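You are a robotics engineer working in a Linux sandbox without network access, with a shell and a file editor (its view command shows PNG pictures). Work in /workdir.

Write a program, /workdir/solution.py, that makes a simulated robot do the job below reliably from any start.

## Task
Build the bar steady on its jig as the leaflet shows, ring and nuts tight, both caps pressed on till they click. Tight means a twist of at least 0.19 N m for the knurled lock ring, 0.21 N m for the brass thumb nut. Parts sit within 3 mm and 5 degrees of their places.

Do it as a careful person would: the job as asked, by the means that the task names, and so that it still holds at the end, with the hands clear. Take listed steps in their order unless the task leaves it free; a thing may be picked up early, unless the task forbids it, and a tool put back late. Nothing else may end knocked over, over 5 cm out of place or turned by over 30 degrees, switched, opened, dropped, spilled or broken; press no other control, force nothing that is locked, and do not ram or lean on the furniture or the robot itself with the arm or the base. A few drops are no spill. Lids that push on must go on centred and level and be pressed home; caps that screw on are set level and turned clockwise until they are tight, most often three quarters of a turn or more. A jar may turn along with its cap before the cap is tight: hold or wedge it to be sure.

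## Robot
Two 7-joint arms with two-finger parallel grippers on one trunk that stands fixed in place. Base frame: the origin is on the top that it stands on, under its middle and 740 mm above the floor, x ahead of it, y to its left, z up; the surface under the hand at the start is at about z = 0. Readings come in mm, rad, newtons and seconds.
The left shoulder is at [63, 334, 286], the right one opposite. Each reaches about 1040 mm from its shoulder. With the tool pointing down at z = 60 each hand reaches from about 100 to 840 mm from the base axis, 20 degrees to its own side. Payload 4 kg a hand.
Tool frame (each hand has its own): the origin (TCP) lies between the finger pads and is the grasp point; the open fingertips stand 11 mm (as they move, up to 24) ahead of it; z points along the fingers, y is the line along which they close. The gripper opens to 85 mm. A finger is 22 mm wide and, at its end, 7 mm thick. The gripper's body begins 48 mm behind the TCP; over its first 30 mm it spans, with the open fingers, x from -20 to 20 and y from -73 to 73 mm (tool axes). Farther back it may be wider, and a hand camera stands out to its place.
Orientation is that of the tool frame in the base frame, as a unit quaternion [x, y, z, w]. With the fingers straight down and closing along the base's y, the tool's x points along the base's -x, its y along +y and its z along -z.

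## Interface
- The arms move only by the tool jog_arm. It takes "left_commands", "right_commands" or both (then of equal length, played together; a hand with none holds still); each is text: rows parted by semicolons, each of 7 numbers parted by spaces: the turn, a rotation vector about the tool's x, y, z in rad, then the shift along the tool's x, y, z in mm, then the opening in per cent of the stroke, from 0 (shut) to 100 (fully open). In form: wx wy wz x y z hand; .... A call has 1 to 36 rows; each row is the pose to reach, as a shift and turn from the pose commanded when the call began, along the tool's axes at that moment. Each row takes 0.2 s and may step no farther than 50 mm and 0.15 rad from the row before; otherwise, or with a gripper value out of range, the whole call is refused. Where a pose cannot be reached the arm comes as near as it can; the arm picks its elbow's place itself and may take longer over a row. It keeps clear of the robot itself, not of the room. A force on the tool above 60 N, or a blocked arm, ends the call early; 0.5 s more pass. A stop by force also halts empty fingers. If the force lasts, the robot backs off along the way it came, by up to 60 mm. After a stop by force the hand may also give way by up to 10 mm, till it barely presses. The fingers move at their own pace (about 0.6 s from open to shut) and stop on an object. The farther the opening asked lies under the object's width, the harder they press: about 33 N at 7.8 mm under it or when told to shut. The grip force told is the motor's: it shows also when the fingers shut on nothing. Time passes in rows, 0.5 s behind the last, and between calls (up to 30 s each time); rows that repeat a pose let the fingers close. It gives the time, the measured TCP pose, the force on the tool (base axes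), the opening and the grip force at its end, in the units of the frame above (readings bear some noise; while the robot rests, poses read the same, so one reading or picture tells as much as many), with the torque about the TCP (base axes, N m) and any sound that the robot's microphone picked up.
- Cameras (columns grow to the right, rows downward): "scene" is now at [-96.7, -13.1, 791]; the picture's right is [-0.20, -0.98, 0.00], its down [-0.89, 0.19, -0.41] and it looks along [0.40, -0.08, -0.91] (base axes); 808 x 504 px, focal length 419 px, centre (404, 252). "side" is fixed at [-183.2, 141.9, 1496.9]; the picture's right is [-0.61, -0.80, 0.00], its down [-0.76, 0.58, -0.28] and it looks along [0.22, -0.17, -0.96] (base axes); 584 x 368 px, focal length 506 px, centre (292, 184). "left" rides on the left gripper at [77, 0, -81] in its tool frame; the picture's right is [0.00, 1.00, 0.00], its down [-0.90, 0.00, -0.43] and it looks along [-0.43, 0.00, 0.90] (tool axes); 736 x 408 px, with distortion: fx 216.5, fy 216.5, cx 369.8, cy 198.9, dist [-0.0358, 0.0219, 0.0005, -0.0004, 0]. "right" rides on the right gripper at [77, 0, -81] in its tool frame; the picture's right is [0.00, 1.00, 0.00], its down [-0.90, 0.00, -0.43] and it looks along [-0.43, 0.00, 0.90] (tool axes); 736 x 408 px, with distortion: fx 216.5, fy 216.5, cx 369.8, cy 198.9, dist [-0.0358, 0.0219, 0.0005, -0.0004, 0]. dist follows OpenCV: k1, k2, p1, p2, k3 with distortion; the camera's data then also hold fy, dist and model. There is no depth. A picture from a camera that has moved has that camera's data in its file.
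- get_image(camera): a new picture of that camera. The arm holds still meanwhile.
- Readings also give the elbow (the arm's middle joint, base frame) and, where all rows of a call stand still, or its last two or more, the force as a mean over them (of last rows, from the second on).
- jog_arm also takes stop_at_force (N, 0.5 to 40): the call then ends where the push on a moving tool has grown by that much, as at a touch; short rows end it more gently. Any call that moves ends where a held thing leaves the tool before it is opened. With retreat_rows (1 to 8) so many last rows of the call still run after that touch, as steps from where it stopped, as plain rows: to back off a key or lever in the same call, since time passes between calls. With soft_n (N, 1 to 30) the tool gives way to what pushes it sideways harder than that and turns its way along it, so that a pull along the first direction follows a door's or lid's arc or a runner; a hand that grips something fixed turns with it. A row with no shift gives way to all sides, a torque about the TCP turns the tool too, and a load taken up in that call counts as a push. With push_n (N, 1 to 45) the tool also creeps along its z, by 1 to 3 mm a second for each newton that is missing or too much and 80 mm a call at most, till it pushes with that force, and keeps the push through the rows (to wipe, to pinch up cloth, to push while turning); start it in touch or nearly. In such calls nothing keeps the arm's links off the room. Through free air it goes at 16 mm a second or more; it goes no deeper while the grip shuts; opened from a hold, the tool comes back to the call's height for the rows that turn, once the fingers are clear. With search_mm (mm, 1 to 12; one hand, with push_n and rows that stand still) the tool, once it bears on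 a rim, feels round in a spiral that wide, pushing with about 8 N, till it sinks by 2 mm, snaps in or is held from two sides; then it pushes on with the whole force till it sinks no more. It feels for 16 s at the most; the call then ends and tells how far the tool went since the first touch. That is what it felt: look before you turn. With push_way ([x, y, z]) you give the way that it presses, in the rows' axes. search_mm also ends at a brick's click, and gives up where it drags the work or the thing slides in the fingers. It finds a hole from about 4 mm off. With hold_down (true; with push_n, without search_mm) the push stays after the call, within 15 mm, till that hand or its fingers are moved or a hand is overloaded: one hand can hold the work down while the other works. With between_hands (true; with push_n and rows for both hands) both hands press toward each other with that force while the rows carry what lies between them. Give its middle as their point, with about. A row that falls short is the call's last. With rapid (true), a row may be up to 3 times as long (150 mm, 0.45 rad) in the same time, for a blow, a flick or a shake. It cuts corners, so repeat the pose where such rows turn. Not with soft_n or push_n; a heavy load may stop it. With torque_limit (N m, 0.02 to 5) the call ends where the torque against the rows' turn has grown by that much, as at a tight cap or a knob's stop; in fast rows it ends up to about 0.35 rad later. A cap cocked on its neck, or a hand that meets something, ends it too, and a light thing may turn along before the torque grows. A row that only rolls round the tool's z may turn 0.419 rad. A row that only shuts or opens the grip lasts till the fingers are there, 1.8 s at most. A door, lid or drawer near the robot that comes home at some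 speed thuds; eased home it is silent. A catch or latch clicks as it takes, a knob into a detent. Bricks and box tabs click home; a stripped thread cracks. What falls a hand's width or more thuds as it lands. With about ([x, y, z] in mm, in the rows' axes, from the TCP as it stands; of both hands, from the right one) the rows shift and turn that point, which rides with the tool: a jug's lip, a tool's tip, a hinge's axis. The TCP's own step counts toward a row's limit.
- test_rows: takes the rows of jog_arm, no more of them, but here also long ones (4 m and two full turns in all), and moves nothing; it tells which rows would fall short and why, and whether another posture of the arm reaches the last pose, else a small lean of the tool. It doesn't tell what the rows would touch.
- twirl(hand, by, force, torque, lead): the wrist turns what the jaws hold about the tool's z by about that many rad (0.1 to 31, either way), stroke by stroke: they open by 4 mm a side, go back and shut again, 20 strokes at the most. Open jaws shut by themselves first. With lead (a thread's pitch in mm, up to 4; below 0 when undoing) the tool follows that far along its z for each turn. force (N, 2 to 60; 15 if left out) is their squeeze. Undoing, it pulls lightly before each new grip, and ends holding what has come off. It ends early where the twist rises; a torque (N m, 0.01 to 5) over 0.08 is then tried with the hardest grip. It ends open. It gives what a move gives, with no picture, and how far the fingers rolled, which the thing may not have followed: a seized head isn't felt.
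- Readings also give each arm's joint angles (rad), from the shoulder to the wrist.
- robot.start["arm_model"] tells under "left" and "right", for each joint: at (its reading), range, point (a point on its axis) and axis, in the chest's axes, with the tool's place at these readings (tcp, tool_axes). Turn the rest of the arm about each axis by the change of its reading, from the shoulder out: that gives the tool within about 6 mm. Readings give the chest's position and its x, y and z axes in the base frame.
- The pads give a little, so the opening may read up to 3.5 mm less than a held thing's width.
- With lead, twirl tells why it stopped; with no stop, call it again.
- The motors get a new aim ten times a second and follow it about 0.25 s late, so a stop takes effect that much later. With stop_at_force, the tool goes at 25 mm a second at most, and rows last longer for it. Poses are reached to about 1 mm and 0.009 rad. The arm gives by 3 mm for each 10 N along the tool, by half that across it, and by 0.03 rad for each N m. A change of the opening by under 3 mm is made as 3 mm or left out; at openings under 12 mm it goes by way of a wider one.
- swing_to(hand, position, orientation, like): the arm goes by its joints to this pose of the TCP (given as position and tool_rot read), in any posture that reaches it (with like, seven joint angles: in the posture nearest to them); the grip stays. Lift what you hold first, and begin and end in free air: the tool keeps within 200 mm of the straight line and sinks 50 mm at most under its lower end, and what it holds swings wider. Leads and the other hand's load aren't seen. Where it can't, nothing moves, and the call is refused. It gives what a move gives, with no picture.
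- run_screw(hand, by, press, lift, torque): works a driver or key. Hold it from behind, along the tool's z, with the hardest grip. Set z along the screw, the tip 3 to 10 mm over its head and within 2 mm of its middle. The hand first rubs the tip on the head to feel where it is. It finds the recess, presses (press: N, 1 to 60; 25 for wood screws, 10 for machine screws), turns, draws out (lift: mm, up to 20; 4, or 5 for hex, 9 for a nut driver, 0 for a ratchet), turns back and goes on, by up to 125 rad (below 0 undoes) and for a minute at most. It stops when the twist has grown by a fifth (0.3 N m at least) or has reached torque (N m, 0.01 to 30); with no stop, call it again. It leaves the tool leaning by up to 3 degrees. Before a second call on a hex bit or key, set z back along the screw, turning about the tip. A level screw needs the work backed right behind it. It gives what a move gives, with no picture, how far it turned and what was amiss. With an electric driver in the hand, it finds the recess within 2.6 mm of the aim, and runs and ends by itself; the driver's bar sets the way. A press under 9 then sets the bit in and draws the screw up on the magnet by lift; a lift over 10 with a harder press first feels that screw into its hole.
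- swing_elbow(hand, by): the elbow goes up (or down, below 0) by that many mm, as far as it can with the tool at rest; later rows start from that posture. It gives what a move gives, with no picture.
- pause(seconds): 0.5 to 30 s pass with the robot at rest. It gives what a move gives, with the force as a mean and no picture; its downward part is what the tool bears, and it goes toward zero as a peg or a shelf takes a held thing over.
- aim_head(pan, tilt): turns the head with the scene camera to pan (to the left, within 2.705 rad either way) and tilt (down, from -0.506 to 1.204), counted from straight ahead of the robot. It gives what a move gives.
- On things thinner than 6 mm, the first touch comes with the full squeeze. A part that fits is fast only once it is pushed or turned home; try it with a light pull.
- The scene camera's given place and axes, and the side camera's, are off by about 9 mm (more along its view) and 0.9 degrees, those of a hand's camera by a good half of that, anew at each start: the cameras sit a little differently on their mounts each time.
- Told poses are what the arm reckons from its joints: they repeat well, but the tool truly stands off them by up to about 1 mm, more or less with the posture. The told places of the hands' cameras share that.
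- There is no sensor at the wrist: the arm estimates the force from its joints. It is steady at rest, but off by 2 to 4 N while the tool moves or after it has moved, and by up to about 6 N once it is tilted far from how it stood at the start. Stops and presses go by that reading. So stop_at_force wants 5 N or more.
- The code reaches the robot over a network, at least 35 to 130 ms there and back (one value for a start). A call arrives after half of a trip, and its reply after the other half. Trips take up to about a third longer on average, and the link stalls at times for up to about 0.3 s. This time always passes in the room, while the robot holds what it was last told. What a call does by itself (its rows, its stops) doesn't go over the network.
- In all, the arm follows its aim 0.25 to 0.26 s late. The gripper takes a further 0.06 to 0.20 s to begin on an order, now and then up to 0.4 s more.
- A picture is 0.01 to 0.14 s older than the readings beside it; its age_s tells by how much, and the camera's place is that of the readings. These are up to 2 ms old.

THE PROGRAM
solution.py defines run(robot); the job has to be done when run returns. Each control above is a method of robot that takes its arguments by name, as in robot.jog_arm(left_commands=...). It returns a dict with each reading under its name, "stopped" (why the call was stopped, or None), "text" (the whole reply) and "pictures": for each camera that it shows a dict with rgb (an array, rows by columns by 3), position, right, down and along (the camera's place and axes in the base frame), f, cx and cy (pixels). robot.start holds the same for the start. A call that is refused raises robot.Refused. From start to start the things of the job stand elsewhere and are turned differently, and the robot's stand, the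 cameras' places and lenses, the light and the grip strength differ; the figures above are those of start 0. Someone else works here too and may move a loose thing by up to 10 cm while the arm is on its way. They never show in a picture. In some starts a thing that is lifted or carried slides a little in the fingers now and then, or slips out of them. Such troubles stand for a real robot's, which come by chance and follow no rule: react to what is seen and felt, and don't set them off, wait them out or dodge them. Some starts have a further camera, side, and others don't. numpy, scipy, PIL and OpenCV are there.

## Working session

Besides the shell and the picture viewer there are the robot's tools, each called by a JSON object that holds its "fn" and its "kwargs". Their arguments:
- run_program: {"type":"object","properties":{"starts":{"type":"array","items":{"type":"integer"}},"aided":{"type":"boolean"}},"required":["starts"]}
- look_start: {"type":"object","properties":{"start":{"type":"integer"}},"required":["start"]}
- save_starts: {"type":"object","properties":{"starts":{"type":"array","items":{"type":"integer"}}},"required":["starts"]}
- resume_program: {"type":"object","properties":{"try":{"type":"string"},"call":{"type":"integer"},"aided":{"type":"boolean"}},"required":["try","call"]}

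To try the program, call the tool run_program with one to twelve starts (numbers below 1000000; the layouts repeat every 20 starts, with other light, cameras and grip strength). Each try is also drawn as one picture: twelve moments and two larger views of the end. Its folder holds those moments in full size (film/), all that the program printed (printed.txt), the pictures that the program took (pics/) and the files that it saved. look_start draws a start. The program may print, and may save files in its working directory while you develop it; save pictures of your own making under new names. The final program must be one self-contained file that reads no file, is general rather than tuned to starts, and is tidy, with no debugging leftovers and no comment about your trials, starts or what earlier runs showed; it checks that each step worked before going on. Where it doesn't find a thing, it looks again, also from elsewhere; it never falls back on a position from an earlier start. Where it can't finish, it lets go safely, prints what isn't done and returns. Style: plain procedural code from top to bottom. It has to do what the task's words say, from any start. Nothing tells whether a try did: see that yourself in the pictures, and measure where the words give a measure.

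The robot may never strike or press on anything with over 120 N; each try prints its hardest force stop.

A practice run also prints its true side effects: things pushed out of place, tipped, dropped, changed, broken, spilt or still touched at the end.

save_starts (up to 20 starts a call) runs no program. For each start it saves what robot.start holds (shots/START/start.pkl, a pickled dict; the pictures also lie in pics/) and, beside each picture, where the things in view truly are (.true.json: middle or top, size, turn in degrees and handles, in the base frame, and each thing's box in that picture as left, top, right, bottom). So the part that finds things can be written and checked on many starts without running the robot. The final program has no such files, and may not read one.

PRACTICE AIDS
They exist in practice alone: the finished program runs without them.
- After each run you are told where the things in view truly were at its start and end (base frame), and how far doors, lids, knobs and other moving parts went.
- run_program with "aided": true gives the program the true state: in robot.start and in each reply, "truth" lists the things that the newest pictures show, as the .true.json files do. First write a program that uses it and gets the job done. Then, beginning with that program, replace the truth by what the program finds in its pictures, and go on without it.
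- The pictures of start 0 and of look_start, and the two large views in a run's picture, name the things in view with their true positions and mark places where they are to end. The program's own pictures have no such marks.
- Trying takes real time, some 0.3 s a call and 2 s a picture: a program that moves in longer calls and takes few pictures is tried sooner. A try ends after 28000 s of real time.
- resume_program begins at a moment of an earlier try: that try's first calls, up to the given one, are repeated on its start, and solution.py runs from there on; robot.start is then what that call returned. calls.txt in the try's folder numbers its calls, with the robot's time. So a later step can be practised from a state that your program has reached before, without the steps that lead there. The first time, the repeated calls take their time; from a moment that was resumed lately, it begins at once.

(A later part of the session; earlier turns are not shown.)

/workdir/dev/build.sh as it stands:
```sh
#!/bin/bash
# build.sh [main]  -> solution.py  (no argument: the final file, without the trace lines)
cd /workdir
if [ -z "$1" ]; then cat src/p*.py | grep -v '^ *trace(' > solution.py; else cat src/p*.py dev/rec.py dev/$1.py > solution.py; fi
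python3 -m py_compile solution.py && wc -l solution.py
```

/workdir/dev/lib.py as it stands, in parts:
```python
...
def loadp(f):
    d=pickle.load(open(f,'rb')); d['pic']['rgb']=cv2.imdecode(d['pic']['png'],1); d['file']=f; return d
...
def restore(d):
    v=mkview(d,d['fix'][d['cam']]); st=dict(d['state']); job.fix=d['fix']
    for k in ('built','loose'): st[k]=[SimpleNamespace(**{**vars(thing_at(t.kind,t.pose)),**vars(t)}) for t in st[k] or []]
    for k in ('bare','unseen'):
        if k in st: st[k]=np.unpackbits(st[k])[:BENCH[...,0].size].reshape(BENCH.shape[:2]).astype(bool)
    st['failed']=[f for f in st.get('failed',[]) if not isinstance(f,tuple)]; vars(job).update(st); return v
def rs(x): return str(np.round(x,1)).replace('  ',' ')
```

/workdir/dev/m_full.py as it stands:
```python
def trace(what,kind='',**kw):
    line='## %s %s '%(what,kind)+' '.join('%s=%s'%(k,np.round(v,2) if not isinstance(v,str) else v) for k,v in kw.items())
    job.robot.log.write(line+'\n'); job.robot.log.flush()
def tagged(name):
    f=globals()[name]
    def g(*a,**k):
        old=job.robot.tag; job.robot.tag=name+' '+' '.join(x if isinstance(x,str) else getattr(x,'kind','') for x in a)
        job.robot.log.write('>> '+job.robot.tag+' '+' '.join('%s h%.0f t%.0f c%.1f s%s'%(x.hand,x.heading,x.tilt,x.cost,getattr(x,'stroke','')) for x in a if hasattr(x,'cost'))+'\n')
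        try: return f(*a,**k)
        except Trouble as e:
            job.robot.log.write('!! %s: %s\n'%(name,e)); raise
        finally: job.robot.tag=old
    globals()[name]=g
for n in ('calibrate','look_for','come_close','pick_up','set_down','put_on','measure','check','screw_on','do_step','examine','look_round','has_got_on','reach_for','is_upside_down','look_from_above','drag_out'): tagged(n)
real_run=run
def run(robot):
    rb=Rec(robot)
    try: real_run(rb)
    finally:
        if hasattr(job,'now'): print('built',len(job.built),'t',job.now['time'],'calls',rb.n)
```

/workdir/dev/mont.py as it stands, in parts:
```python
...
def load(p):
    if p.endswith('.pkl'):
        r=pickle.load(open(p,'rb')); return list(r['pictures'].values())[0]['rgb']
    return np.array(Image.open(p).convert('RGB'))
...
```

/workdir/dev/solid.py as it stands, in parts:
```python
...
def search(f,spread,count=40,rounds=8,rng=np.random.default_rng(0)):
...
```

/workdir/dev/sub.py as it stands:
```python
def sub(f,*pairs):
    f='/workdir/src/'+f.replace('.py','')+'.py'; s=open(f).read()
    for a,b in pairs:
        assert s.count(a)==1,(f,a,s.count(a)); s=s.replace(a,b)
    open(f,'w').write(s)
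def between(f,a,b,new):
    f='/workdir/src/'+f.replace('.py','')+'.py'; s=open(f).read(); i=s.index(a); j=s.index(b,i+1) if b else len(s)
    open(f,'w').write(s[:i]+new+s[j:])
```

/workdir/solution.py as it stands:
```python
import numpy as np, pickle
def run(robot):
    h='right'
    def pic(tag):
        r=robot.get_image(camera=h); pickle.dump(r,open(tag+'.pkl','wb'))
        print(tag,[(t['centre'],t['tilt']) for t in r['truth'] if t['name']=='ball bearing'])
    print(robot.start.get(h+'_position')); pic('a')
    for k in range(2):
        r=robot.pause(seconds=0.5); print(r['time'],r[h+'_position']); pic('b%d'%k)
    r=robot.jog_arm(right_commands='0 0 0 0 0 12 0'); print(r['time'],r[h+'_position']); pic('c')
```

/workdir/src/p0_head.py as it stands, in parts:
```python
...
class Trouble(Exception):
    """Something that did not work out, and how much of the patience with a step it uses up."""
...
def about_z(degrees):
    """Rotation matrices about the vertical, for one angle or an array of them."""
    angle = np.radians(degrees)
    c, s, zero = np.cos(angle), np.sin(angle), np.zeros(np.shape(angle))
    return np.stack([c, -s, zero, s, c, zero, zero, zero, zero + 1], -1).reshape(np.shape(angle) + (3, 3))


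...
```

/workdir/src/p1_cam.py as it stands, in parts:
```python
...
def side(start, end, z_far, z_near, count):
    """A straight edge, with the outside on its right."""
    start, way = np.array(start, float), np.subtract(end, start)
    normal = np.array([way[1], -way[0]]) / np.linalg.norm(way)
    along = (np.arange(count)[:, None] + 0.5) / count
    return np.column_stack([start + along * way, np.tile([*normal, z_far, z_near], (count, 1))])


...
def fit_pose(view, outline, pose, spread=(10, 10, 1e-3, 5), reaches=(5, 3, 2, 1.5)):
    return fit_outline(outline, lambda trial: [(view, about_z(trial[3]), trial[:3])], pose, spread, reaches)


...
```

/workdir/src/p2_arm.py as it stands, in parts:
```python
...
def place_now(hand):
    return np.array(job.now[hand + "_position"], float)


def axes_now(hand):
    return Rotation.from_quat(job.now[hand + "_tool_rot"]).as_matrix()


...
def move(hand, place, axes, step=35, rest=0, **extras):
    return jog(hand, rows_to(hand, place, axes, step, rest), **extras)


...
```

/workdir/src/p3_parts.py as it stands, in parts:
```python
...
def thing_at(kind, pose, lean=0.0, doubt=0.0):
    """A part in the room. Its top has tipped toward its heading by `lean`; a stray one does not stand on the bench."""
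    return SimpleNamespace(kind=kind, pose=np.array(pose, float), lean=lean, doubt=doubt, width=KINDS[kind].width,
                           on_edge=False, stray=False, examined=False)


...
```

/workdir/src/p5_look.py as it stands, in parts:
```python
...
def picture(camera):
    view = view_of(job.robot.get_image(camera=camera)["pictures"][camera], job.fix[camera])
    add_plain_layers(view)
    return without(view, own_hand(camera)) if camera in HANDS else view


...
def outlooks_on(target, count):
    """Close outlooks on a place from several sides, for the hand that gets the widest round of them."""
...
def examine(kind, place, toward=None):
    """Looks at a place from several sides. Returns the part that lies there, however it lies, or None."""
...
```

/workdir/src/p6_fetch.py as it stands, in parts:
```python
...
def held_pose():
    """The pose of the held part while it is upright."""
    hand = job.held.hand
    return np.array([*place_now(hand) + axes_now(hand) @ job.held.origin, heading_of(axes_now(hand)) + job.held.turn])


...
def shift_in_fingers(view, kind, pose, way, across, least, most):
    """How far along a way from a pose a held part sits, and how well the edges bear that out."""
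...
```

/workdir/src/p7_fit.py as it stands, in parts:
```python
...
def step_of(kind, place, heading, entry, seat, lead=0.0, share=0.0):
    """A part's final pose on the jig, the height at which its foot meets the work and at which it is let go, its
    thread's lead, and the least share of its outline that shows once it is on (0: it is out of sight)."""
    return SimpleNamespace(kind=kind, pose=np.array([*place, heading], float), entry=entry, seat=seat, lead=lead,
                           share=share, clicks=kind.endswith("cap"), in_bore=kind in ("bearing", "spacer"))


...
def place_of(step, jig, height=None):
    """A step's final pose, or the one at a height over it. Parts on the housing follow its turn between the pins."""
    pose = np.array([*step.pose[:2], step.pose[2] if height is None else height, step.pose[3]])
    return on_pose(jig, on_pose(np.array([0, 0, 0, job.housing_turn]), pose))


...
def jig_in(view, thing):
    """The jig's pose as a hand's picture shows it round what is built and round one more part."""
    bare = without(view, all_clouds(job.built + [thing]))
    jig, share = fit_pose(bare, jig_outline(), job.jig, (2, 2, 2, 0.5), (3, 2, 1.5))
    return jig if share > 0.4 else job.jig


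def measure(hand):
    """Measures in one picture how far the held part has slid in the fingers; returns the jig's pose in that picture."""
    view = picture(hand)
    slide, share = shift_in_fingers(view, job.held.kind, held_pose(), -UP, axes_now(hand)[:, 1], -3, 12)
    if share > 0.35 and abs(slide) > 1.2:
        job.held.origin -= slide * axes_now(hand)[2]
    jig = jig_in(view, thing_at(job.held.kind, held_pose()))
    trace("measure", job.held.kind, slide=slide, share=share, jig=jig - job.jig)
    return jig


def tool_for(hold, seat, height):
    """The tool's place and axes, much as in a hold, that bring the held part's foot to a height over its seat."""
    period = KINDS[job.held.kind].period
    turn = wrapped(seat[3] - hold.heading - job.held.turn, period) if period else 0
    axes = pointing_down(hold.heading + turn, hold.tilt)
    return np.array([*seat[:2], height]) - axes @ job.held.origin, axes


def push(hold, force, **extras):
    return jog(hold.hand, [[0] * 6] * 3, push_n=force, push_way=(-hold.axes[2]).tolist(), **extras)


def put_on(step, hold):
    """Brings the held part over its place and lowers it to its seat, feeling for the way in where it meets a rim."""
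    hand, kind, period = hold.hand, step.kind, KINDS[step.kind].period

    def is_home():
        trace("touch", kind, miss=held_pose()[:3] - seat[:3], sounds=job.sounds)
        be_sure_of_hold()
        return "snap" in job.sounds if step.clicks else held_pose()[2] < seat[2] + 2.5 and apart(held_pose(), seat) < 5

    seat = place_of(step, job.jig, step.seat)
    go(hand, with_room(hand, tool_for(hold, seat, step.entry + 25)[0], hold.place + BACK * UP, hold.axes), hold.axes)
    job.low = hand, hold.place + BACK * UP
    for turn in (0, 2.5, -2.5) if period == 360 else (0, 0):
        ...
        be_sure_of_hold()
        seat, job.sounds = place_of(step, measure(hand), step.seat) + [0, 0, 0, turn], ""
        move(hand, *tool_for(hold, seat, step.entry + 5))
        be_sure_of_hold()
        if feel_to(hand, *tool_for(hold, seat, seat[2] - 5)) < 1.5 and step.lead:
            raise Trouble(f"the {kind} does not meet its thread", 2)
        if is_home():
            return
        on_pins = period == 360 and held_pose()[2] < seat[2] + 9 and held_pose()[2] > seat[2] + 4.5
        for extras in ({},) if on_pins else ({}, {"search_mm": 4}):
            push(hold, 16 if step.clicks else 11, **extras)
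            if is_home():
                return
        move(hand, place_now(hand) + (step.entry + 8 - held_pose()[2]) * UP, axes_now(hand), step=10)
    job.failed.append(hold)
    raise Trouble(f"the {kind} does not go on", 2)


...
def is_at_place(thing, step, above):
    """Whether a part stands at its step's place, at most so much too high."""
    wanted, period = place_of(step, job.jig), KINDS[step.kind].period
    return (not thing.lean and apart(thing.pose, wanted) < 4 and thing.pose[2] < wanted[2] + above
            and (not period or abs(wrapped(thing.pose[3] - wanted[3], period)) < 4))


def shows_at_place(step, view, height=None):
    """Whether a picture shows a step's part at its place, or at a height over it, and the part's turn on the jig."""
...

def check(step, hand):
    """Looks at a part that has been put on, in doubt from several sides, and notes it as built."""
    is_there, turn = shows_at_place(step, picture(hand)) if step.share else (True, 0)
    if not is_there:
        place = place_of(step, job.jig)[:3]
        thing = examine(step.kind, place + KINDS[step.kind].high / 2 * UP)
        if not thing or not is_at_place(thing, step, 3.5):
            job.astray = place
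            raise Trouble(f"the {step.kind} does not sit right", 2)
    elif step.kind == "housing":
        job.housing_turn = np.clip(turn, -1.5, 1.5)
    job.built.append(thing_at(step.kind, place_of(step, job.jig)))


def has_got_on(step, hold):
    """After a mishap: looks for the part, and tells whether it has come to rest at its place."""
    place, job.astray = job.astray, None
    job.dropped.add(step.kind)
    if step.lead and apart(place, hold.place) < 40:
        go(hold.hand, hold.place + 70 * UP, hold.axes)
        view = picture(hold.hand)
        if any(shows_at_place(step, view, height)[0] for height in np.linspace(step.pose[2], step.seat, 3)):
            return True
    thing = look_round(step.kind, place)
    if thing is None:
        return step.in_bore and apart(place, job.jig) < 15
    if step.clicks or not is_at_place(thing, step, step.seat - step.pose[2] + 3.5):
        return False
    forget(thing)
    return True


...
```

```bash
cd /workdir; cat > dev/t_base.py <<'E'
# share of sleeve / housing in the pictures taken after in-bore steps
exec(open('dev/lib.py').read())
out=[]
def trace(w,k,**kw): out.append((k,kw['share'],kw['miss']))
for run in sorted(glob.glob('runs/0*_start*')):
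    if int(run[5:8])<29: continue
    for f in sorted(glob.glob(run+'/p*.pkl')):
        d=pickle.load(open(f,'rb'))
        if not re.match('check (bearing|lock ring)',d['tag']) if (re:=__import__('re')) else 0: continue
        d=loadp(f)
        if hasattr(job,'arms'): del job.arms
        v=restore(d); out.clear()
        r=[shows_at_place(s,v)[0] for s in STEPS[:2]]
        print(run[5:],f[-7:-4],d['tag'][:14],r,' '.join('%.2f %s'%(s,rs(m)) for k,s,m in out))
E
OMP_NUM_THREADS=1 python3 dev/t_base.py | cut -c1-150
```

```text
029_start60 032 check bearing  [np.True_, np.True_] 0.86 [0.1 0.2 0. 0. ] 0.83 [ 0.1 0.1 0.2 -0.1]
029_start60 041 check bearing  [np.True_, np.True_] 0.85 [-0.4 -0. -1.1 -0. ] 0.78 [ 0.3 0.2 0.6 -0.1]
029_start60 045 check lock rin [np.True_, np.True_] 0.79 [-0.1 -0.4 0.3 0. ] 0.57 [ 0.1 -0.1 0.9 -0.7]
029_start61 030 check bearing  [np.True_, np.True_] 0.94 [-0.5 -0.7 -1.8 -0. ] 0.84 [ 0.5 0.1 0.7 -0. ]
029_start61 039 check bearing  [np.True_, np.True_] 0.92 [-0.4 -0.9 -1.9 -0. ] 0.85 [0.6 0.1 0.7 0.1]
029_start61 043 check lock rin [np.True_, np.True_] 0.78 [-0.1 0.1 0.1 0. ] 0.61 [-0.2 -0.3 1.1 -0.9]
029_start62 030 check bearing  [np.True_, np.True_] 0.89 [-0.2 -0.9 -1.4 -0. ] 0.88 [ 0.3 -0.2 0.5 -0.1]
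029_start62 039 check bearing  [np.True_, np.True_] 0.90 [ 0.1 -0.3 -1.5 -0. ] 0.79 [ 0.6 0.1 0.5 -0.1]
029_start62 043 check lock rin [np.True_, np.True_] 0.85 [ 0.2 -0.8 0.2 0. ] 0.67 [ 0.1 0.  1.1 -1.1]
029_start63 030 check bearing  [np.True_, np.True_] 0.83 [ 0.2 0.4 -0.3 -0. ] 0.81 [0.2 0.3 0.2 0.4]
029_start63 038 check bearing  [np.True_, np.True_] 0.83 [ 0.  0.3 -0.6 -0. ] 0.80 [0.1 0.2 0.4 0.3]
029_start64 031 check bearing  [np.True_, np.True_] 0.83 [-0.4 0.1 0.4 0. ] 0.78 [ 0.6 -0.1 -0.5 0. ]
029_start64 040 check bearing  [np.True_, np.True_] 0.79 [ 0.1 -0.4 -0.9 -0. ] 0.75 [ 0.4 -0.1 -0.3 0.1]
029_start64 045 check lock rin [np.True_, np.True_] 0.72 [-0.2 -0.4 0.1 0. ] 0.55 [-0.  0.1 -0. -0.6]
029_start66 030 check bearing  [np.True_, np.True_] 0.94 [-0.2 -0.6 -1.2 -0. ] 0.85 [0.5 0.3 0.5 0.1]
029_start66 040 check bearing  [np.True_, np.True_] 0.85 [ 0.3 -0.1 -0.6 -0. ] 0.81 [ 0.2 0.2 0.2 -0. ]
029_start66 044 check lock rin [np.True_, np.True_] 0.82 [-0.1 -0.1 -0.4 -0. ] 0.61 [ 0.1 -0.3 0.6 -0.5]
029_start67 032 check bearing  [np.True_, np.True_] 0.88 [ 0.3 0.6 -1.2 -0. ] 0.89 [ 0.4 -0.3 0.6 -0. ]
029_start67 057 check bearing  [np.True_, np.True_] 0.83 [ 0.1 -0.3 -0.7 -0. ] 0.77 [0.6 0. 0.9 0. ]
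029_start67 061 check lock rin [np.True_, np.True_] 0.79 [-0.2 -0.6 1.1 0. ] 0.63 [-0. -0.2 0.7 -0.3]
029_start68 035 check bearing  [np.True_, np.True_] 0.85 [ 0.4 0.3 -0.4 -0. ] 0.81 [ 0.8 0.1 0.9 -0. ]
029_start68 043 check bearing  [np.True_, np.True_] 0.86 [ 0.2 0.3 -1. -0. ] 0.78 [ 0.1 -0.1 0.1 -0.2]
029_start68 047 check lock rin [np.True_, np.True_] 0.85 [-0.3 -0.  0.4 0. ] 0.64 [-0.1 -0.1 1. -0.4]
029_start76 036 check bearing  [np.True_, np.True_] 0.89 [ 0.6 -0.1 0.1 0. ] 0.88 [ 0.4 -0.1 0.9 0.2]
029_start76 049 check bearing  [np.True_, np.True_] 0.77 [-0.  0.2 -1.1 -0. ] 0.80 [ 0.4 -0.5 0.7 0.2]
029_start76 053 check lock rin [np.True_, np.True_] 0.80 [-0.1 -0.4 0.2 0. ] 0.68 [ 0.1 -0.2 0.7 -0.6]
029_start79 030 check bearing  [np.True_, np.True_] 0.80 [ 0.2 0.5 -1.3 -0. ] 0.79 [ 0.6 -0.2 0.3 0.1]
029_start79 038 check bearing  [np.True_, np.True_] 0.80 [-0.4 0.1 -0.9 -0. ] 0.82 [0.2 0.4 0. 0. ]
029_start79 042 check lock rin [np.True_, np.True_] 0.79 [ 0. -0.2 -0.5 -0. ] 0.64 [-0.1 -0.1 0.6 -0.3]
030_start10 037 check bearing  [np.True_, np.True_] 0.83 [-0.1 0.4 -1. -0. ] 0.88 [0.3 0.5 0.4 0.2]
030_start10 041 check lock rin [np.True_, np.True_] 0.92 [-0.2 0.3 -0.3 -0. ] 0.58 [ 0. -0.2 1. -0.3]
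030_start60 038 check bearing  [np.True_, np.True_] 0.80 [ 0.3 -0.9 -1.4 -0. ] 0.75 [0.2 0.2 0.6 0.1]
030_start60 042 check lock rin [np.True_, np.True_] 0.86 [ 0. -0.1 -0.8 -0. ] 0.61 [-0.1 0.3 0.7 -0.4]
030_start64 038 check bearing  [np.True_, np.True_] 0.83 [-0. 0. -1. -0.] 0.75 [ 0.  0.3 -0.3 -0.1]
030_start64 043 check lock rin [np.True_, np.True_] 0.63 [-0.6 0. -0.1 0. ] 0.56 [-0.1 0.1 -0. -0.6]
030_start76 036 check bearing  [np.True_, np.True_] 0.76 [ 0.2 -0.1 -0.5 -0. ] 0.80 [ 0.1 -0.5 0.8 -0. ]
030_start76 040 check lock rin [np.True_, np.True_] 0.85 [ 0.1 -0.4 0.2 0. ] 0.71 [ 0.1 -0.3 0.7 -0.7]
030_start80 039 check bearing  [np.True_, np.True_] 0.85 [-0.4 -0.6 -1.8 -0. ] 0.80 [0.5 0. 0.1 0. ]
030_start80 043 check lock rin [np.True_, np.True_] 0.93 [ 0.  0.2 -0.3 -0. ] 0.64 [-0.2 0.2 0.6 -0.2]
030_start81 037 check bearing  [np.True_, np.True_] 0.86 [-0.1 -0.3 -1.1 -0. ] 0.89 [0.5 0.4 1. 0.1]
030_start81 046 check lock rin [np.True_, np.True_] 0.82 [ 0.1 -0.1 0.3 0. ] 0.67 [ 0. -0.2 0.9 -0.8]
030_start82 037 check bearing  [np.True_, np.True_] 0.85 [-0.3 -0.1 -0.9 -0. ] 0.77 [0.3 0.2 0.8 0.1]
030_start82 041 check lock rin [np.True_, np.True_] 0.87 [-0.2 -0. -0.6 -0. ] 0.59 [-0.2 0.2 0.5 -0.5]
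030_start83 036 check bearing  [np.True_, np.True_] 0.82 [-0.3 0.4 -0.9 -0. ] 0.85 [ 0.2 -0.2 0.6 0.3]
030_start83 040 check lock rin [np.True_, np.True_] 0.85 [ 0.1 -0. -0.2 -0. ] 0.68 [-0.1 0.1 0.8 -0.2]
030_start84 039 check bearing  [np.True_, np.True_] 0.87 [-0.2 0.4 -1.3 -0. ] 0.71 [ 0.3 0.3 -0.1 -0. ]
030_start84 044 check lock rin [np.True_, np.True_] 0.92 [ 0.1 0.1 -0.2 0. ] 0.65 [ 0.2 -0.1 -0.1 -0.3]
030_start85 036 check bearing  [np.True_, np.True_] 0.87 [-0.2 0.7 -1.5 -0. ] 0.79 [ 0.5 -0.  0.4 0.2]
030_start85 045 check lock rin [np.True_, np.True_] 0.89 [ 0.1 0.1 -0.6 -0. ] 0.59 [-0.1 0.1 0.5 -0.4]
030_start93 039 check bearing  [np.True_, np.True_] 0.89 [ 0.2 -0.5 -0.5 -0. ] 0.84 [ 0.3 -0.6 0.7 -0.1]
030_start93 044 check lock rin [np.True_, np.True_] 0.90 [ 0.  0. -0.5 -0. ] 0.61 [-0.2 0.  1. -0.6]
030_start98 054 check bearing  [np.True_, np.True_] 0.80 [-0.1 0. -0.3 -0. ] 0.78 [ 0.1 0.2 0.4 -0.1]
030_start98 059 check lock rin [np.True_, np.True_] 0.94 [-0.3 0.7 -1.9 -0. ] 0.55 [-0. -0.1 0.4 -0.6]
033_start112 036 check bearing  [np.True_, np.True_] 0.85 [-0.1 0.6 -1. -0. ] 0.83 [0.3 0.1 0.7 0. ]
033_start114 044 check bearing  [np.True_, np.True_] 0.82 [ 0.  0.6 -0.9 -0. ] 0.76 [ 0. -0.  0.8 -0.2]
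033_start120 039 check bearing  [np.True_, np.True_] 0.79 [-0.6 0.6 -1.8 -0. ] 0.81 [-0.1 -0.6 0.5 0. ]
```

```bash
cd /workdir; cp -r src src_v1b; python3 - <<'E'
import sys; sys.path.insert(0,'dev')
from sub import *
between('p7_fit','def measure(hand):','def tool_for','''def measure(hand):
    """Measures in one picture how far the held part has slid in the fingers and where it then sits in them.

    Returns the jig's pose in that picture.
    """
    view, held = picture(hand), job.held
    slide, share = shift_in_fingers(view, held.kind, held_pose(), -UP, axes_now(hand)[:, 1], -3, 12)
    if share > 0.35 and abs(slide) > 1.2:
        held.origin -= slide * axes_now(hand)[2]
    pose, fitted = fit_pose(view, KINDS[held.kind].outline, held_pose(), (1.5, 1.5, 1.5, 1e-3), (2, 1.5, 1.5))
    aside = (pose - held_pose())[:3] * [1, 1, 0] * (fitted > 0.5)
    held.origin += aside @ axes_now(hand)
    jig = jig_in(view, thing_at(held.kind, held_pose()))
    trace("measure", held.kind, slide=slide, share=share, aside=aside, fitted=fitted, jig=jig - job.jig)
    return jig


''')
sub('p7_fit',('''        on_pins = period == 360 and held_pose()[2] < seat[2] + 9 and held_pose()[2] > seat[2] + 4.5
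        for extras in ({},) if on_pins else ({}, {"search_mm": 4}):
            push(hold, 16 if step.clicks else 11, **extras)
            if is_home():
                return
        move(hand, place_now(hand) + (step.entry + 8 - held_pose()[2]) * UP, axes_now(hand), step=10)
''','''        on_pins = period == 360 and 4.5 < held_pose()[2] - seat[2] < 9
        on_sleeve = step.snug and held_pose()[2] > HOUSING_TOP + 8
        for extras in () if on_sleeve else ({},) if on_pins else ({}, {"search_mm": 4}):
            push(hold, 16 if step.clicks else 11, **extras)
            if is_home():
                return
        move(hand, place_now(hand) + (step.entry + 8 - held_pose()[2]) * UP, axes_now(hand), step=10)
        if on_sleeve:
            break
'''),
('''    """Brings the held part over its place and lowers it to its seat, feeling for the way in where it meets a rim."""''',
'''    """Brings the held part over its place and lowers it to its seat, feeling for the way in where it meets a rim.

    A snug part that meets the sleeve's rim tips in the fingers and would wedge if pushed: it has to be gripped anew.
    """'''),
('''                           share=share, clicks=kind.endswith("cap"), in_bore=kind in ("bearing", "spacer"))''',
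'''                           share=share, clicks=kind.endswith("cap"), in_bore=kind in ("bearing", "spacer"),
                           snug=kind in ("bearing", "lock ring"))'''))
between('p7_fit','def check(step, hand):','def has_got_on','''def is_still_there(step, view):
    """Whether a part that was put on before shows at its place in a picture, or else in one from another side."""
    if shows_at_place(step, view)[0]:
        return True
    for hand, place, axes in outlooks_on(job.jig[:3] + HOUSING_TOP * UP, 3):
        go(hand, place, axes)
        if shows_at_place(step, picture(hand))[0]:
            return True
    return False


def check(step, hand):
    """Looks at a part that has been put on, in doubt from several sides, and notes it as built.

    A part in the bore is known to be in place only while the sleeve and the housing are.
    """
    view = picture(hand)
    is_there, turn = shows_at_place(step, view) if step.share else (True, 0)
    for count, before in enumerate(STEPS[:2] if step.in_bore else []):
        if not is_still_there(before, view):
            del job.built[count:]
            raise Trouble(f"the {before.kind} has come off its place", PATIENCE)
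    if not is_there:
        place = place_of(step, job.jig)[:3]
        thing = examine(step.kind, place + KINDS[step.kind].high / 2 * UP)
        if not thing or not is_at_place(thing, step, 3.5):
            job.astray = place
            raise Trouble(f"the {step.kind} does not sit right", 2)
    elif step.kind == "housing":
        job.housing_turn = np.clip(turn, -1.5, 1.5)
    job.built.append(thing_at(step.kind, place_of(step, job.jig)))


''')
E
cat > dev/m_off0.py <<'E'
import os,re
m=re.search(r'start(\d+)',os.getcwd()); SEED=int(m.group(1))
del STEPS[6:]
RNG=np.random.default_rng(SEED)
TODO=[s for s in STEPS[2:]]
_measure=measure; OFF=[None]
def measure(hand):
    jig=_measure(hand)
    if OFF[0] is not None:
        jig=jig+[*(axes_now(hand)@OFF[0])[:2],0,0]
    return jig
_put=put_on
def put_on(step,hold):
    OFF[0]=None
    if any(s is step for s in TODO):
        TODO[:]=[s for s in TODO if s is not step]
        a=RNG.choice([0,180,0,180,90,45,135]); r=RNG.choice([1.5,2,2.5,3])
        OFF[0]=about_z(a)[:,0]*r
        print('offset',step.kind,a,r); trace('DROP',step.kind,a=a,r=r)
    return _put(step,hold)
def screw_on(step,hold): pass
_check=check
def check(step,hand):
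    if step.lead: job.built.append(thing_at(step.kind,place_of(step,job.jig,step.seat)))
    else: _check(step,hand)
E
(cat dev/m_full.py dev/m_off0.py) > dev/m_off.py; dev/build.sh m_off
```

```text
2136 solution.py
```

{"fn": "run_program", "kwargs": {"starts": [0,1,3,5,7,8,9,14], "aided": true}}

```text
start 0: the program ran to its end; ended at 450 s after 252 calls; force stops 0; side effects: none; picture: runs/036_start0/film.png
truly, at the start (base frame, mm): bronze sleeve middle [120.0, 193.0, 35.0], turned 140.0 degrees; blue steady housing middle [389.0, 260.0, 25.0], turned 105.0 degrees; ball bearing middle [118.0, 29.0, 6.0], turned -149.0 degrees; ball bearing middle [29.0, 85.0, 6.0], turned -5.0 degrees; black spacer ring middle [308.0, 93.0, 6.0], turned 25.0 degrees; short link middle [238.0, -361.0, 19.0], turned 14.0 degrees; short link middle [251.0, -416.0, 19.0], turned 14.0 degrees; short link middle [265.0, -471.0, 19.0], turned 14.0 degrees; knurled lock ring middle [125.0, -147.0, 9.0], turned 95.0 degrees; brass thumb nut middle [308.0, -290.0, 8.0], turned -162.0 degrees; brass thumb nut middle [162.0, -251.0, 8.0], turned -123.0 degrees; brass thumb nut middle [466.0, -473.0, 8.0], turned 2.0 degrees; yellow dust cap middle [524.0, -431.0, 10.0], turned 34.0 degrees; red grease cap middle [454.0, -34.0, 8.0], turned -36.0 degrees; leaflet middle [589.0, -91.0, 133.0], turned -88.0 degrees; rusty tack plate middle [450.0, -980.0, 225.0], turned 0.0 degrees
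truly, at the end (base frame, mm): bronze sleeve middle [312.0, -105.0, 47.0], turned 98.0 degrees; blue steady housing middle [325.0, -105.0, 37.0], turned -90.0 degrees; ball bearing middle [312.0, -105.0, 50.0], turned 146.0 degrees; ball bearing middle [312.0, -105.0, 26.0], turned -38.0 degrees; black spacer ring middle [313.0, -106.0, 38.0], turned 7.0 degrees; short link middle [238.0, -361.0, 19.0], turned 14.0 degrees; short link middle [251.0, -416.0, 19.0], turned 14.0 degrees; short link middle [265.0, -471.0, 19.0], turned 14.0 degrees; knurled lock ring middle [312.0, -105.0, 70.0], turned 143.0 degrees; brass thumb nut middle [308.0, -290.0, 8.0], turned -162.0 degrees; brass thumb nut middle [162.0, -251.0, 8.0], turned -123.0 degrees; brass thumb nut middle [466.0, -473.0, 8.0], turned 2.0 degrees; yellow dust cap middle [524.0, -431.0, 10.0], turned 34.0 degrees; red grease cap middle [454.0, -34.0, 8.0], turned -36.0 degrees
offset bearing 45 2.5
the bearing does not go on; trying again
offset spacer 180 2.0
offset bearing 0 1.5
offset lock ring 0 1.5
The bar steady is built.
built 6 t 449.7 calls 252

start 1: the program ran to its end; ended at 495 s after 287 calls; force stops 0; side effects: none; picture: runs/036_start1/film.png
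truly, at the start (base frame, mm): bronze sleeve middle [304.0, -269.0, 35.0], turned 126.0 degrees; blue steady housing middle [339.0, 231.0, 25.0], turned -10.0 degrees; ball bearing middle [179.0, 243.0, 6.0], turned 13.0 degrees; ball bearing middle [80.0, -68.0, 6.0], turned -121.0 degrees; black spacer ring middle [232.0, 87.0, 6.0], turned -48.0 degrees; short link middle [321.0, -340.0, 19.0], turned 4.0 degrees; short link middle [326.0, -397.0, 19.0], turned 4.0 degrees; short link middle [330.0, -453.0, 19.0], turned 4.0 degrees; knurled lock ring middle [169.0, -408.0, 9.0], turned 10.0 degrees; brass thumb nut middle [179.0, -601.0, 8.0], turned 59.0 degrees; brass thumb nut middle [273.0, -541.0, 8.0], turned 40.0 degrees; yellow dust cap middle [72.0, -203.0, 10.0], turned 179.0 degrees; red grease cap middle [135.0, 77.0, 8.0], turned -97.0 degrees; leaflet middle [532.0, -103.0, 133.0], turned -88.0 degrees; rusty tack plate middle [400.0, -980.0, 225.0], turned 0.0 degrees; wooden link rest middle [326.0, -397.0, 8.0], turned 4.0 degrees
truly, at the end (base frame, mm): bronze sleeve middle [262.0, -105.0, 47.0], turned 161.0 degrees; blue steady housing middle [275.0, -106.0, 37.0], turned -90.0 degrees; ball bearing middle [262.0, -106.0, 26.0], turned -19.0 degrees; ball bearing middle [262.0, -106.0, 50.0], turned -14.0 degrees; black spacer ring middle [262.0, -106.0, 38.0], turned -88.0 degrees; short link middle [321.0, -340.0, 19.0], turned 4.0 degrees; short link middle [326.0, -397.0, 19.0], turned 4.0 degrees; short link middle [330.0, -453.0, 19.0], turned 4.0 degrees; knurled lock ring middle [262.0, -106.0, 70.0], turned 166.0 degrees; brass thumb nut middle [179.0, -601.0, 8.0], turned 59.0 degrees; brass thumb nut middle [98.0, -429.0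, 8.0], turned 85.0 degrees; brass thumb nut middle [273.0, -541.0, 8.0], turned 40.0 degrees; yellow dust cap middle [72.0, -203.0, 10.0], turned 179.0 degrees; red grease cap middle [135.0, 77.0, 8.0], turned -97.0 degrees
offset bearing 180 2.5
offset spacer 45 3.0
the spacer sticks in the housing's mouth; trying again
the fingers did not close on the middle of the spacer; trying again
offset bearing 0 1.5
offset lock ring 45 3.0
The bar steady is built.
built 6 t 495.2 calls 287

start 3: the program ran to its end; ended at 321 s after 178 calls; force stops 0; side effects: none; picture: runs/036_start3/film.png
truly, at the start (base frame, mm): bronze sleeve middle [456.0, -173.0, 35.0], turned 154.0 degrees; blue steady housing middle [396.0, 239.0, 25.0], turned -102.0 degrees; ball bearing middle [285.0, 71.0, 6.0], turned -47.0 degrees; ball bearing middle [195.0, 166.0, 6.0], turned -16.0 degrees; black spacer ring middle [187.0, 366.0, 6.0], turned 76.0 degrees; short link middle [331.0, -310.0, 19.0], turned 0.0 degrees; short link middle [331.0, -367.0, 19.0], turned 0.0 degrees; short link middle [330.0, -424.0, 19.0], turned 0.0 degrees; knurled lock ring middle [110.0, -159.0, 9.0], turned -102.0 degrees; brass thumb nut middle [436.0, -232.0, 8.0], turned -9.0 degrees; brass thumb nut middle [128.0, -541.0, 8.0], turned -143.0 degrees; brass thumb nut middle [435.0, -562.0, 8.0], turned -89.0 degrees; yellow dust cap middle [148.0, -243.0, 10.0], turned 0.0 degrees; red grease cap middle [314.0, -261.0, 8.0], turned 76.0 degrees; leaflet middle [603.0, -170.0, 133.0], turned -90.0 degrees; wooden link rest middle [331.0, -367.0, 8.0], turned 0.0 degrees
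truly, at the end (base frame, mm): bronze sleeve middle [312.0, -105.0, 47.0], turned 139.0 degrees; blue steady housing middle [324.0, -105.0, 37.0], turned -90.0 degrees; ball bearing middle [312.0, -105.0, 50.0], turned -55.0 degrees; ball bearing middle [312.0, -105.0, 26.0], turned -46.0 degrees; black spacer ring middle [311.0, -106.0, 38.0], turned 38.0 degrees; short link middle [331.0, -310.0, 19.0], turned 0.0 degrees; short link middle [331.0, -367.0, 19.0], turned 0.0 degrees; short link middle [330.0, -424.0, 19.0], turned 0.0 degrees; knurled lock ring middle [311.0, -105.0, 70.0], turned -66.0 degrees; brass thumb nut middle [436.0, -232.0, 8.0], turned -9.0 degrees; brass thumb nut middle [128.0, -541.0, 8.0], turned -143.0 degrees; brass thumb nut middle [435.0, -562.0, 8.0], turned -89.0 degrees; yellow dust cap middle [148.0, -243.0, 10.0], turned 0.0 degrees; red grease cap middle [314.0, -261.0, 8.0], turned 76.0 degrees
offset bearing 45 1.5
offset spacer 180 1.5
offset bearing 180 3.0
offset lock ring 135 2.5
The bar steady is built.
built 6 t 321.3 calls 178

start 5: the program ran to its end; ended at 454 s after 273 calls; force stops 0; side effects: none; picture: runs/036_start5/film.png
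truly, at the start (base frame, mm): bronze sleeve middle [433.0, -192.0, 35.0], turned 130.0 degrees; blue steady housing middle [500.0, 137.0, 25.0], turned -33.0 degrees; ball bearing middle [122.0, -168.0, 6.0], turned 127.0 degrees; ball bearing middle [301.0, 4.0, 6.0], turned 110.0 degrees; black spacer ring middle [83.0, 144.0, 6.0], turned 140.0 degrees; short link middle [328.0, -428.0, 19.0], turned -19.0 degrees; short link middle [309.0, -482.0, 19.0], turned -19.0 degrees; short link middle [290.0, -536.0, 19.0], turned -19.0 degrees; knurled lock ring middle [171.0, -494.0, 9.0], turned -59.0 degrees; brass thumb nut middle [150.0, -316.0, 8.0], turned -148.0 degrees; brass thumb nut middle [217.0, -664.0, 8.0], turned 68.0 degrees; brass thumb nut middle [164.0, -394.0, 8.0], turned -46.0 degrees; yellow dust cap middle [422.0, -578.0, 10.0], turned -173.0 degrees; red grease cap middle [416.0, -426.0, 8.0], turned -148.0 degrees; leaflet middle [583.0, -261.0, 133.0], turned -86.0 degrees; wooden link rest middle [309.0, -482.0, 8.0], turned -19.0 degrees
truly, at the end (base frame, mm): bronze sleeve middle [312.0, -205.0, 47.0], turned 135.0 degrees; blue steady housing middle [325.0, -205.0, 37.0], turned -90.0 degrees; ball bearing middle [312.0, -205.0, 50.0], turned 140.0 degrees; ball bearing middle [312.0, -205.0, 26.0], turned 98.0 degrees; black spacer ring middle [312.0, -205.0, 38.0], turned 84.0 degrees; short link middle [328.0, -428.0, 19.0], turned -19.0 degrees; short link middle [309.0, -482.0, 19.0], turned -19.0 degrees; short link middle [290.0, -536.0, 19.0], turned -19.0 degrees; knurled lock ring middle [312.0, -205.0, 70.0], turned 51.0 degrees; brass thumb nut middle [150.0, -316.0, 8.0], turned -148.0 degrees; brass thumb nut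 middle [217.0, -664.0, 8.0], turned 68.0 degrees; brass thumb nut middle [164.0, -394.0, 8.0], turned -46.0 degrees; yellow dust cap middle [422.0, -578.0, 10.0], turned -173.0 degrees; red grease cap middle [416.0, -426.0, 8.0], turned -148.0 degrees
the sleeve is not where it was seen; trying again
offset bearing 90 3.0
the bearing does not go on; trying again
the fingers did not close on the middle of the bearing; trying again
offset spacer 0 3.0
the right arm was stopped on its way: stopped (right hand): the held thing left the tool; the commanded pose is now the measured one; trying again
offset bearing 180 2.5
offset lock ring 90 2.0
The bar steady is built.
built 6 t 454.3 calls 273

start 7: the program ran to its end; ended at 472 s after 276 calls; force stops 0; side effects: none; picture: runs/036_start7/film.png
truly, at the start (base frame, mm): bronze sleeve middle [98.0, -243.0, 35.0], turned 74.0 degrees; blue steady housing middle [374.0, 225.0, 25.0], turned -147.0 degrees; ball bearing middle [101.0, -129.0, 6.0], turned 72.0 degrees; ball bearing middle [144.0, 128.0, 6.0], turned 4.0 degrees; black spacer ring middle [168.0, 369.0, 6.0], turned -10.0 degrees; short link middle [388.0, -317.0, 19.0], turned -15.0 degrees; short link middle [374.0, -372.0, 19.0], turned -15.0 degrees; short link middle [359.0, -428.0, 19.0], turned -15.0 degrees; knurled lock ring middle [197.0, -553.0, 9.0], turned -178.0 degrees; brass thumb nut middle [234.0, -332.0, 8.0], turned 111.0 degrees; brass thumb nut middle [262.0, -275.0, 8.0], turned 95.0 degrees; brass thumb nut middle [178.0, -350.0, 8.0], turned -82.0 degrees; yellow dust cap middle [354.0, -499.0, 10.0], turned -48.0 degrees; red grease cap middle [249.0, 62.0, 8.0], turned -86.0 degrees; leaflet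 middle [615.0, -31.0, 133.0], turned -92.0 degrees; wooden link rest middle [374.0, -372.0, 8.0], turned -15.0 degrees
truly, at the end (base frame, mm): bronze sleeve middle [312.0, -105.0, 47.0], turned 34.0 degrees; blue steady housing middle [325.0, -105.0, 37.0], turned -90.0 degrees; ball bearing middle [312.0, -105.0, 50.0], turned 122.0 degrees; ball bearing middle [312.0, -105.0, 26.0], turned -43.0 degrees; black spacer ring middle [312.0, -105.0, 38.0], turned -74.0 degrees; short link middle [388.0, -317.0, 19.0], turned -15.0 degrees; short link middle [374.0, -372.0, 19.0], turned -15.0 degrees; short link middle [359.0, -428.0, 19.0], turned -15.0 degrees; knurled lock ring middle [312.0, -105.0, 70.0], turned -41.0 degrees; brass thumb nut middle [234.0, -332.0, 8.0], turned 111.0 degrees; brass thumb nut middle [262.0, -275.0, 8.0], turned 95.0 degrees; brass thumb nut middle [178.0, -350.0, 8.0], turned -82.0 degrees; yellow dust cap middle [354.0, -499.0, 10.0], turned -48.0 degrees; red grease cap middle [249.0, 62.0, 8.0], turned -86.0 degrees
offset bearing 135 2.5
the bearing does not go on; trying again
offset spacer 90 3.0
offset bearing 90 3.0
the bearing does not go on; trying again
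offset lock ring 45 1.5
The bar steady is built.
built 6 t 471.8 calls 276

start 8: the program ran to its end; ended at 409 s after 252 calls; force stops 0; side effects: none; picture: runs/036_start8/film.png
truly, at the start (base frame, mm): bronze sleeve middle [108.0, -237.0, 35.0], turned -22.0 degrees; blue steady housing middle [156.0, -9.0, 25.0], turned -92.0 degrees; ball bearing middle [270.0, 171.0, 6.0], turned 103.0 degrees; ball bearing middle [396.0, -38.0, 6.0], turned 96.0 degrees; black spacer ring middle [112.0, 191.0, 6.0], turned -86.0 degrees; short link middle [409.0, -365.0, 19.0], turned -5.0 degrees; short link middle [404.0, -422.0, 19.0], turned -5.0 degrees; short link middle [398.0, -479.0, 19.0], turned -5.0 degrees; knurled lock ring middle [183.0, -586.0, 9.0], turned 163.0 degrees; brass thumb nut middle [37.0, -238.0, 8.0], turned 153.0 degrees; brass thumb nut middle [131.0, -399.0, 8.0], turned 175.0 degrees; brass thumb nut middle [273.0, -359.0, 8.0], turned 154.0 degrees; yellow dust cap middle [368.0, -585.0, 10.0], turned 159.0 degrees; red grease cap middle [256.0, 63.0, 8.0], turned 138.0 degrees; leaflet middle [606.0, -208.0, 133.0], turned -86.0 degrees; wooden link rest middle [404.0, -422.0, 8.0], turned -5.0 degrees
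truly, at the end (base frame, mm): bronze sleeve middle [312.0, -205.0, 47.0], turned 25.0 degrees; blue steady housing middle [325.0, -205.0, 37.0], turned -90.0 degrees; ball bearing middle [312.0, -205.0, 26.0], turned 52.0 degrees; ball bearing middle [312.0, -205.0, 50.0], turned 79.0 degrees; black spacer ring middle [312.0, -205.0, 38.0], turned -144.0 degrees; short link middle [409.0, -365.0, 19.0], turned -5.0 degrees; short link middle [404.0, -422.0, 19.0], turned -5.0 degrees; short link middle [398.0, -479.0, 19.0], turned -5.0 degrees; knurled lock ring middle [312.0, -205.0, 70.0], turned -50.0 degrees; brass thumb nut middle [37.0, -238.0, 8.0], turned 153.0 degrees; brass thumb nut middle [131.0, -399.0, 8.0], turned 175.0 degrees; brass thumb nut middle [273.0, -359.0, 8.0], turned 154.0 degrees; yellow dust cap middle [368.0, -585.0, 10.0], turned 159.0 degrees; red grease cap middle [256.0, 63.0, 8.0], turned 138.0 degrees
offset bearing 45 2.0
offset spacer 180 3.0
the spacer sticks in the housing's mouth; trying again
offset bearing 180 2.0
offset lock ring 90 3.0
the lock ring does not go on; trying again
The bar steady is built.
built 6 t 409.2 calls 252

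start 9: the program ran to its end; ended at 481 s after 285 calls; force stops 0; side effects: none; picture: runs/036_start9/film.png
truly, at the start (base frame, mm): bronze sleeve middle [69.0, -188.0, 35.0], turned -10.0 degrees; blue steady housing middle [355.0, 186.0, 25.0], turned 8.0 degrees; ball bearing middle [283.0, 21.0, 6.0], turned 96.0 degrees; ball bearing middle [202.0, 72.0, 6.0], turned 52.0 degrees; black spacer ring middle [202.0, -13.0, 6.0], turned 57.0 degrees; short link middle [368.0, -435.0, 19.0], turned -8.0 degrees; short link middle [360.0, -491.0, 19.0], turned -8.0 degrees; short link middle [352.0, -548.0, 19.0], turned -8.0 degrees; knurled lock ring middle [177.0, -707.0, 9.0], turned -69.0 degrees; brass thumb nut middle [321.0, -365.0, 8.0], turned -83.0 degrees; brass thumb nut middle [94.0, -479.0, 8.0], turned 123.0 degrees; brass thumb nut middle [303.0, -696.0, 8.0], turned -41.0 degrees; yellow dust cap middle [188.0, -469.0, 10.0], turned -127.0 degrees; red grease cap middle [436.0, -254.0, 8.0], turned 179.0 degrees; leaflet middle [590.0, -192.0, 133.0], turned -100.0 degrees; rusty tack plate middle [450.0, -1080.0, 225.0], turned 0.0 degrees
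truly, at the end (base frame, mm): bronze sleeve middle [312.0, -205.0, 47.0], turned 11.0 degrees; blue steady housing middle [325.0, -205.0, 37.0], turned -90.0 degrees; ball bearing middle [312.0, -205.0, 26.0], turned 84.0 degrees; ball bearing middle [312.0, -205.0, 50.0], turned -5.0 degrees; black spacer ring middle [311.0, -205.0, 38.0], turned 70.0 degrees; short link middle [368.0, -435.0, 19.0], turned -8.0 degrees; short link middle [360.0, -491.0, 19.0], turned -8.0 degrees; short link middle [352.0, -548.0, 19.0], turned -8.0 degrees; knurled lock ring middle [312.0, -205.0, 70.0], turned 77.0 degrees; brass thumb nut middle [321.0, -365.0, 8.0], turned -83.0 degrees; brass thumb nut middle [94.0, -479.0, 8.0], turned 123.0 degrees; brass thumb nut middle [303.0, -696.0, 8.0], turned -41.0 degrees; yellow dust cap middle [188.0, -469.0, 10.0], turned -127.0 degrees; red grease cap middle [436.0, -254.0, 8.0], turned 179.0 degrees
offset bearing 0 3.0
the bearing does not go on; trying again
the fingers did not close on the middle of the bearing; trying again
offset spacer 135 2.0
offset bearing 0 2.5
the bearing does not go on; trying again
offset lock ring 90 3.0
the lock ring does not go on; trying again
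The bar steady is built.
built 6 t 481.2 calls 285

start 14: the program ran to its end; ended at 549 s after 302 calls; force stops 0; side effects: none; picture: runs/036_start14/film.png
truly, at the start (base frame, mm): bronze sleeve middle [247.0, -317.0, 35.0], turned -27.0 degrees; blue steady housing middle [387.0, 301.0, 25.0], turned -25.0 degrees; ball bearing middle [266.0, 114.0, 6.0], turned 139.0 degrees; ball bearing middle [94.0, -78.0, 6.0], turned -158.0 degrees; black spacer ring middle [106.0, 199.0, 6.0], turned -78.0 degrees; short link middle [394.0, -352.0, 19.0], turned -2.0 degrees; short link middle [392.0, -409.0, 19.0], turned -2.0 degrees; short link middle [391.0, -466.0, 19.0], turned -2.0 degrees; knurled lock ring middle [175.0, -569.0, 9.0], turned 64.0 degrees; brass thumb nut middle [300.0, -427.0, 8.0], turned 160.0 degrees; brass thumb nut middle [470.0, -256.0, 8.0], turned -55.0 degrees; brass thumb nut middle [172.0, -440.0, 8.0], turned -48.0 degrees; yellow dust cap middle [173.0, -364.0, 10.0], turned 126.0 degrees; red grease cap middle [374.0, -258.0, 8.0], turned -56.0 degrees; leaflet middle [605.0, -83.0, 133.0], turned -90.0 degrees; rusty tack plate middle [450.0, -980.0, 225.0], turned 0.0 degrees
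truly, at the end (base frame, mm): bronze sleeve middle [312.0, -105.0, 47.0], turned -13.0 degrees; blue steady housing middle [325.0, -105.0, 37.0], turned -90.0 degrees; ball bearing middle [312.0, -105.0, 26.0], turned 105.0 degrees; ball bearing middle [312.0, -105.0, 50.0], turned 96.0 degrees; black spacer ring middle [312.0, -105.0, 38.0], turned -121.0 degrees; short link middle [394.0, -352.0, 19.0], turned -2.0 degrees; short link middle [392.0, -409.0, 19.0], turned -2.0 degrees; short link middle [391.0, -466.0, 19.0], turned -2.0 degrees; knurled lock ring middle [312.0, -105.0, 70.0], turned 141.0 degrees; brass thumb nut middle [300.0, -427.0, 8.0], turned 160.0 degrees; brass thumb nut middle [470.0, -256.0, 8.0], turned -55.0 degrees; brass thumb nut middle [172.0, -440.0, 8.0], turned -48.0 degrees; yellow dust cap middle [173.0, -364.0, 10.0], turned 126.0 degrees; red grease cap middle [374.0, -258.0, 8.0], turned -56.0 degrees
the left arm was stopped on its way: stopped (left hand): the held thing left the tool; the commanded pose is now the measured one; trying again
offset bearing 180 3.0
offset spacer 90 2.0
offset bearing 0 2.5
the bearing does not go on; trying again
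the right arm was stopped on its way: stopped (right hand): the held thing left the tool; the commanded pose is now the measured one; trying again
the fingers did not close on the middle of the lock ring; trying again
offset lock ring 0 3.0
The bar steady is built.
built 6 t 548.5 calls 302
```

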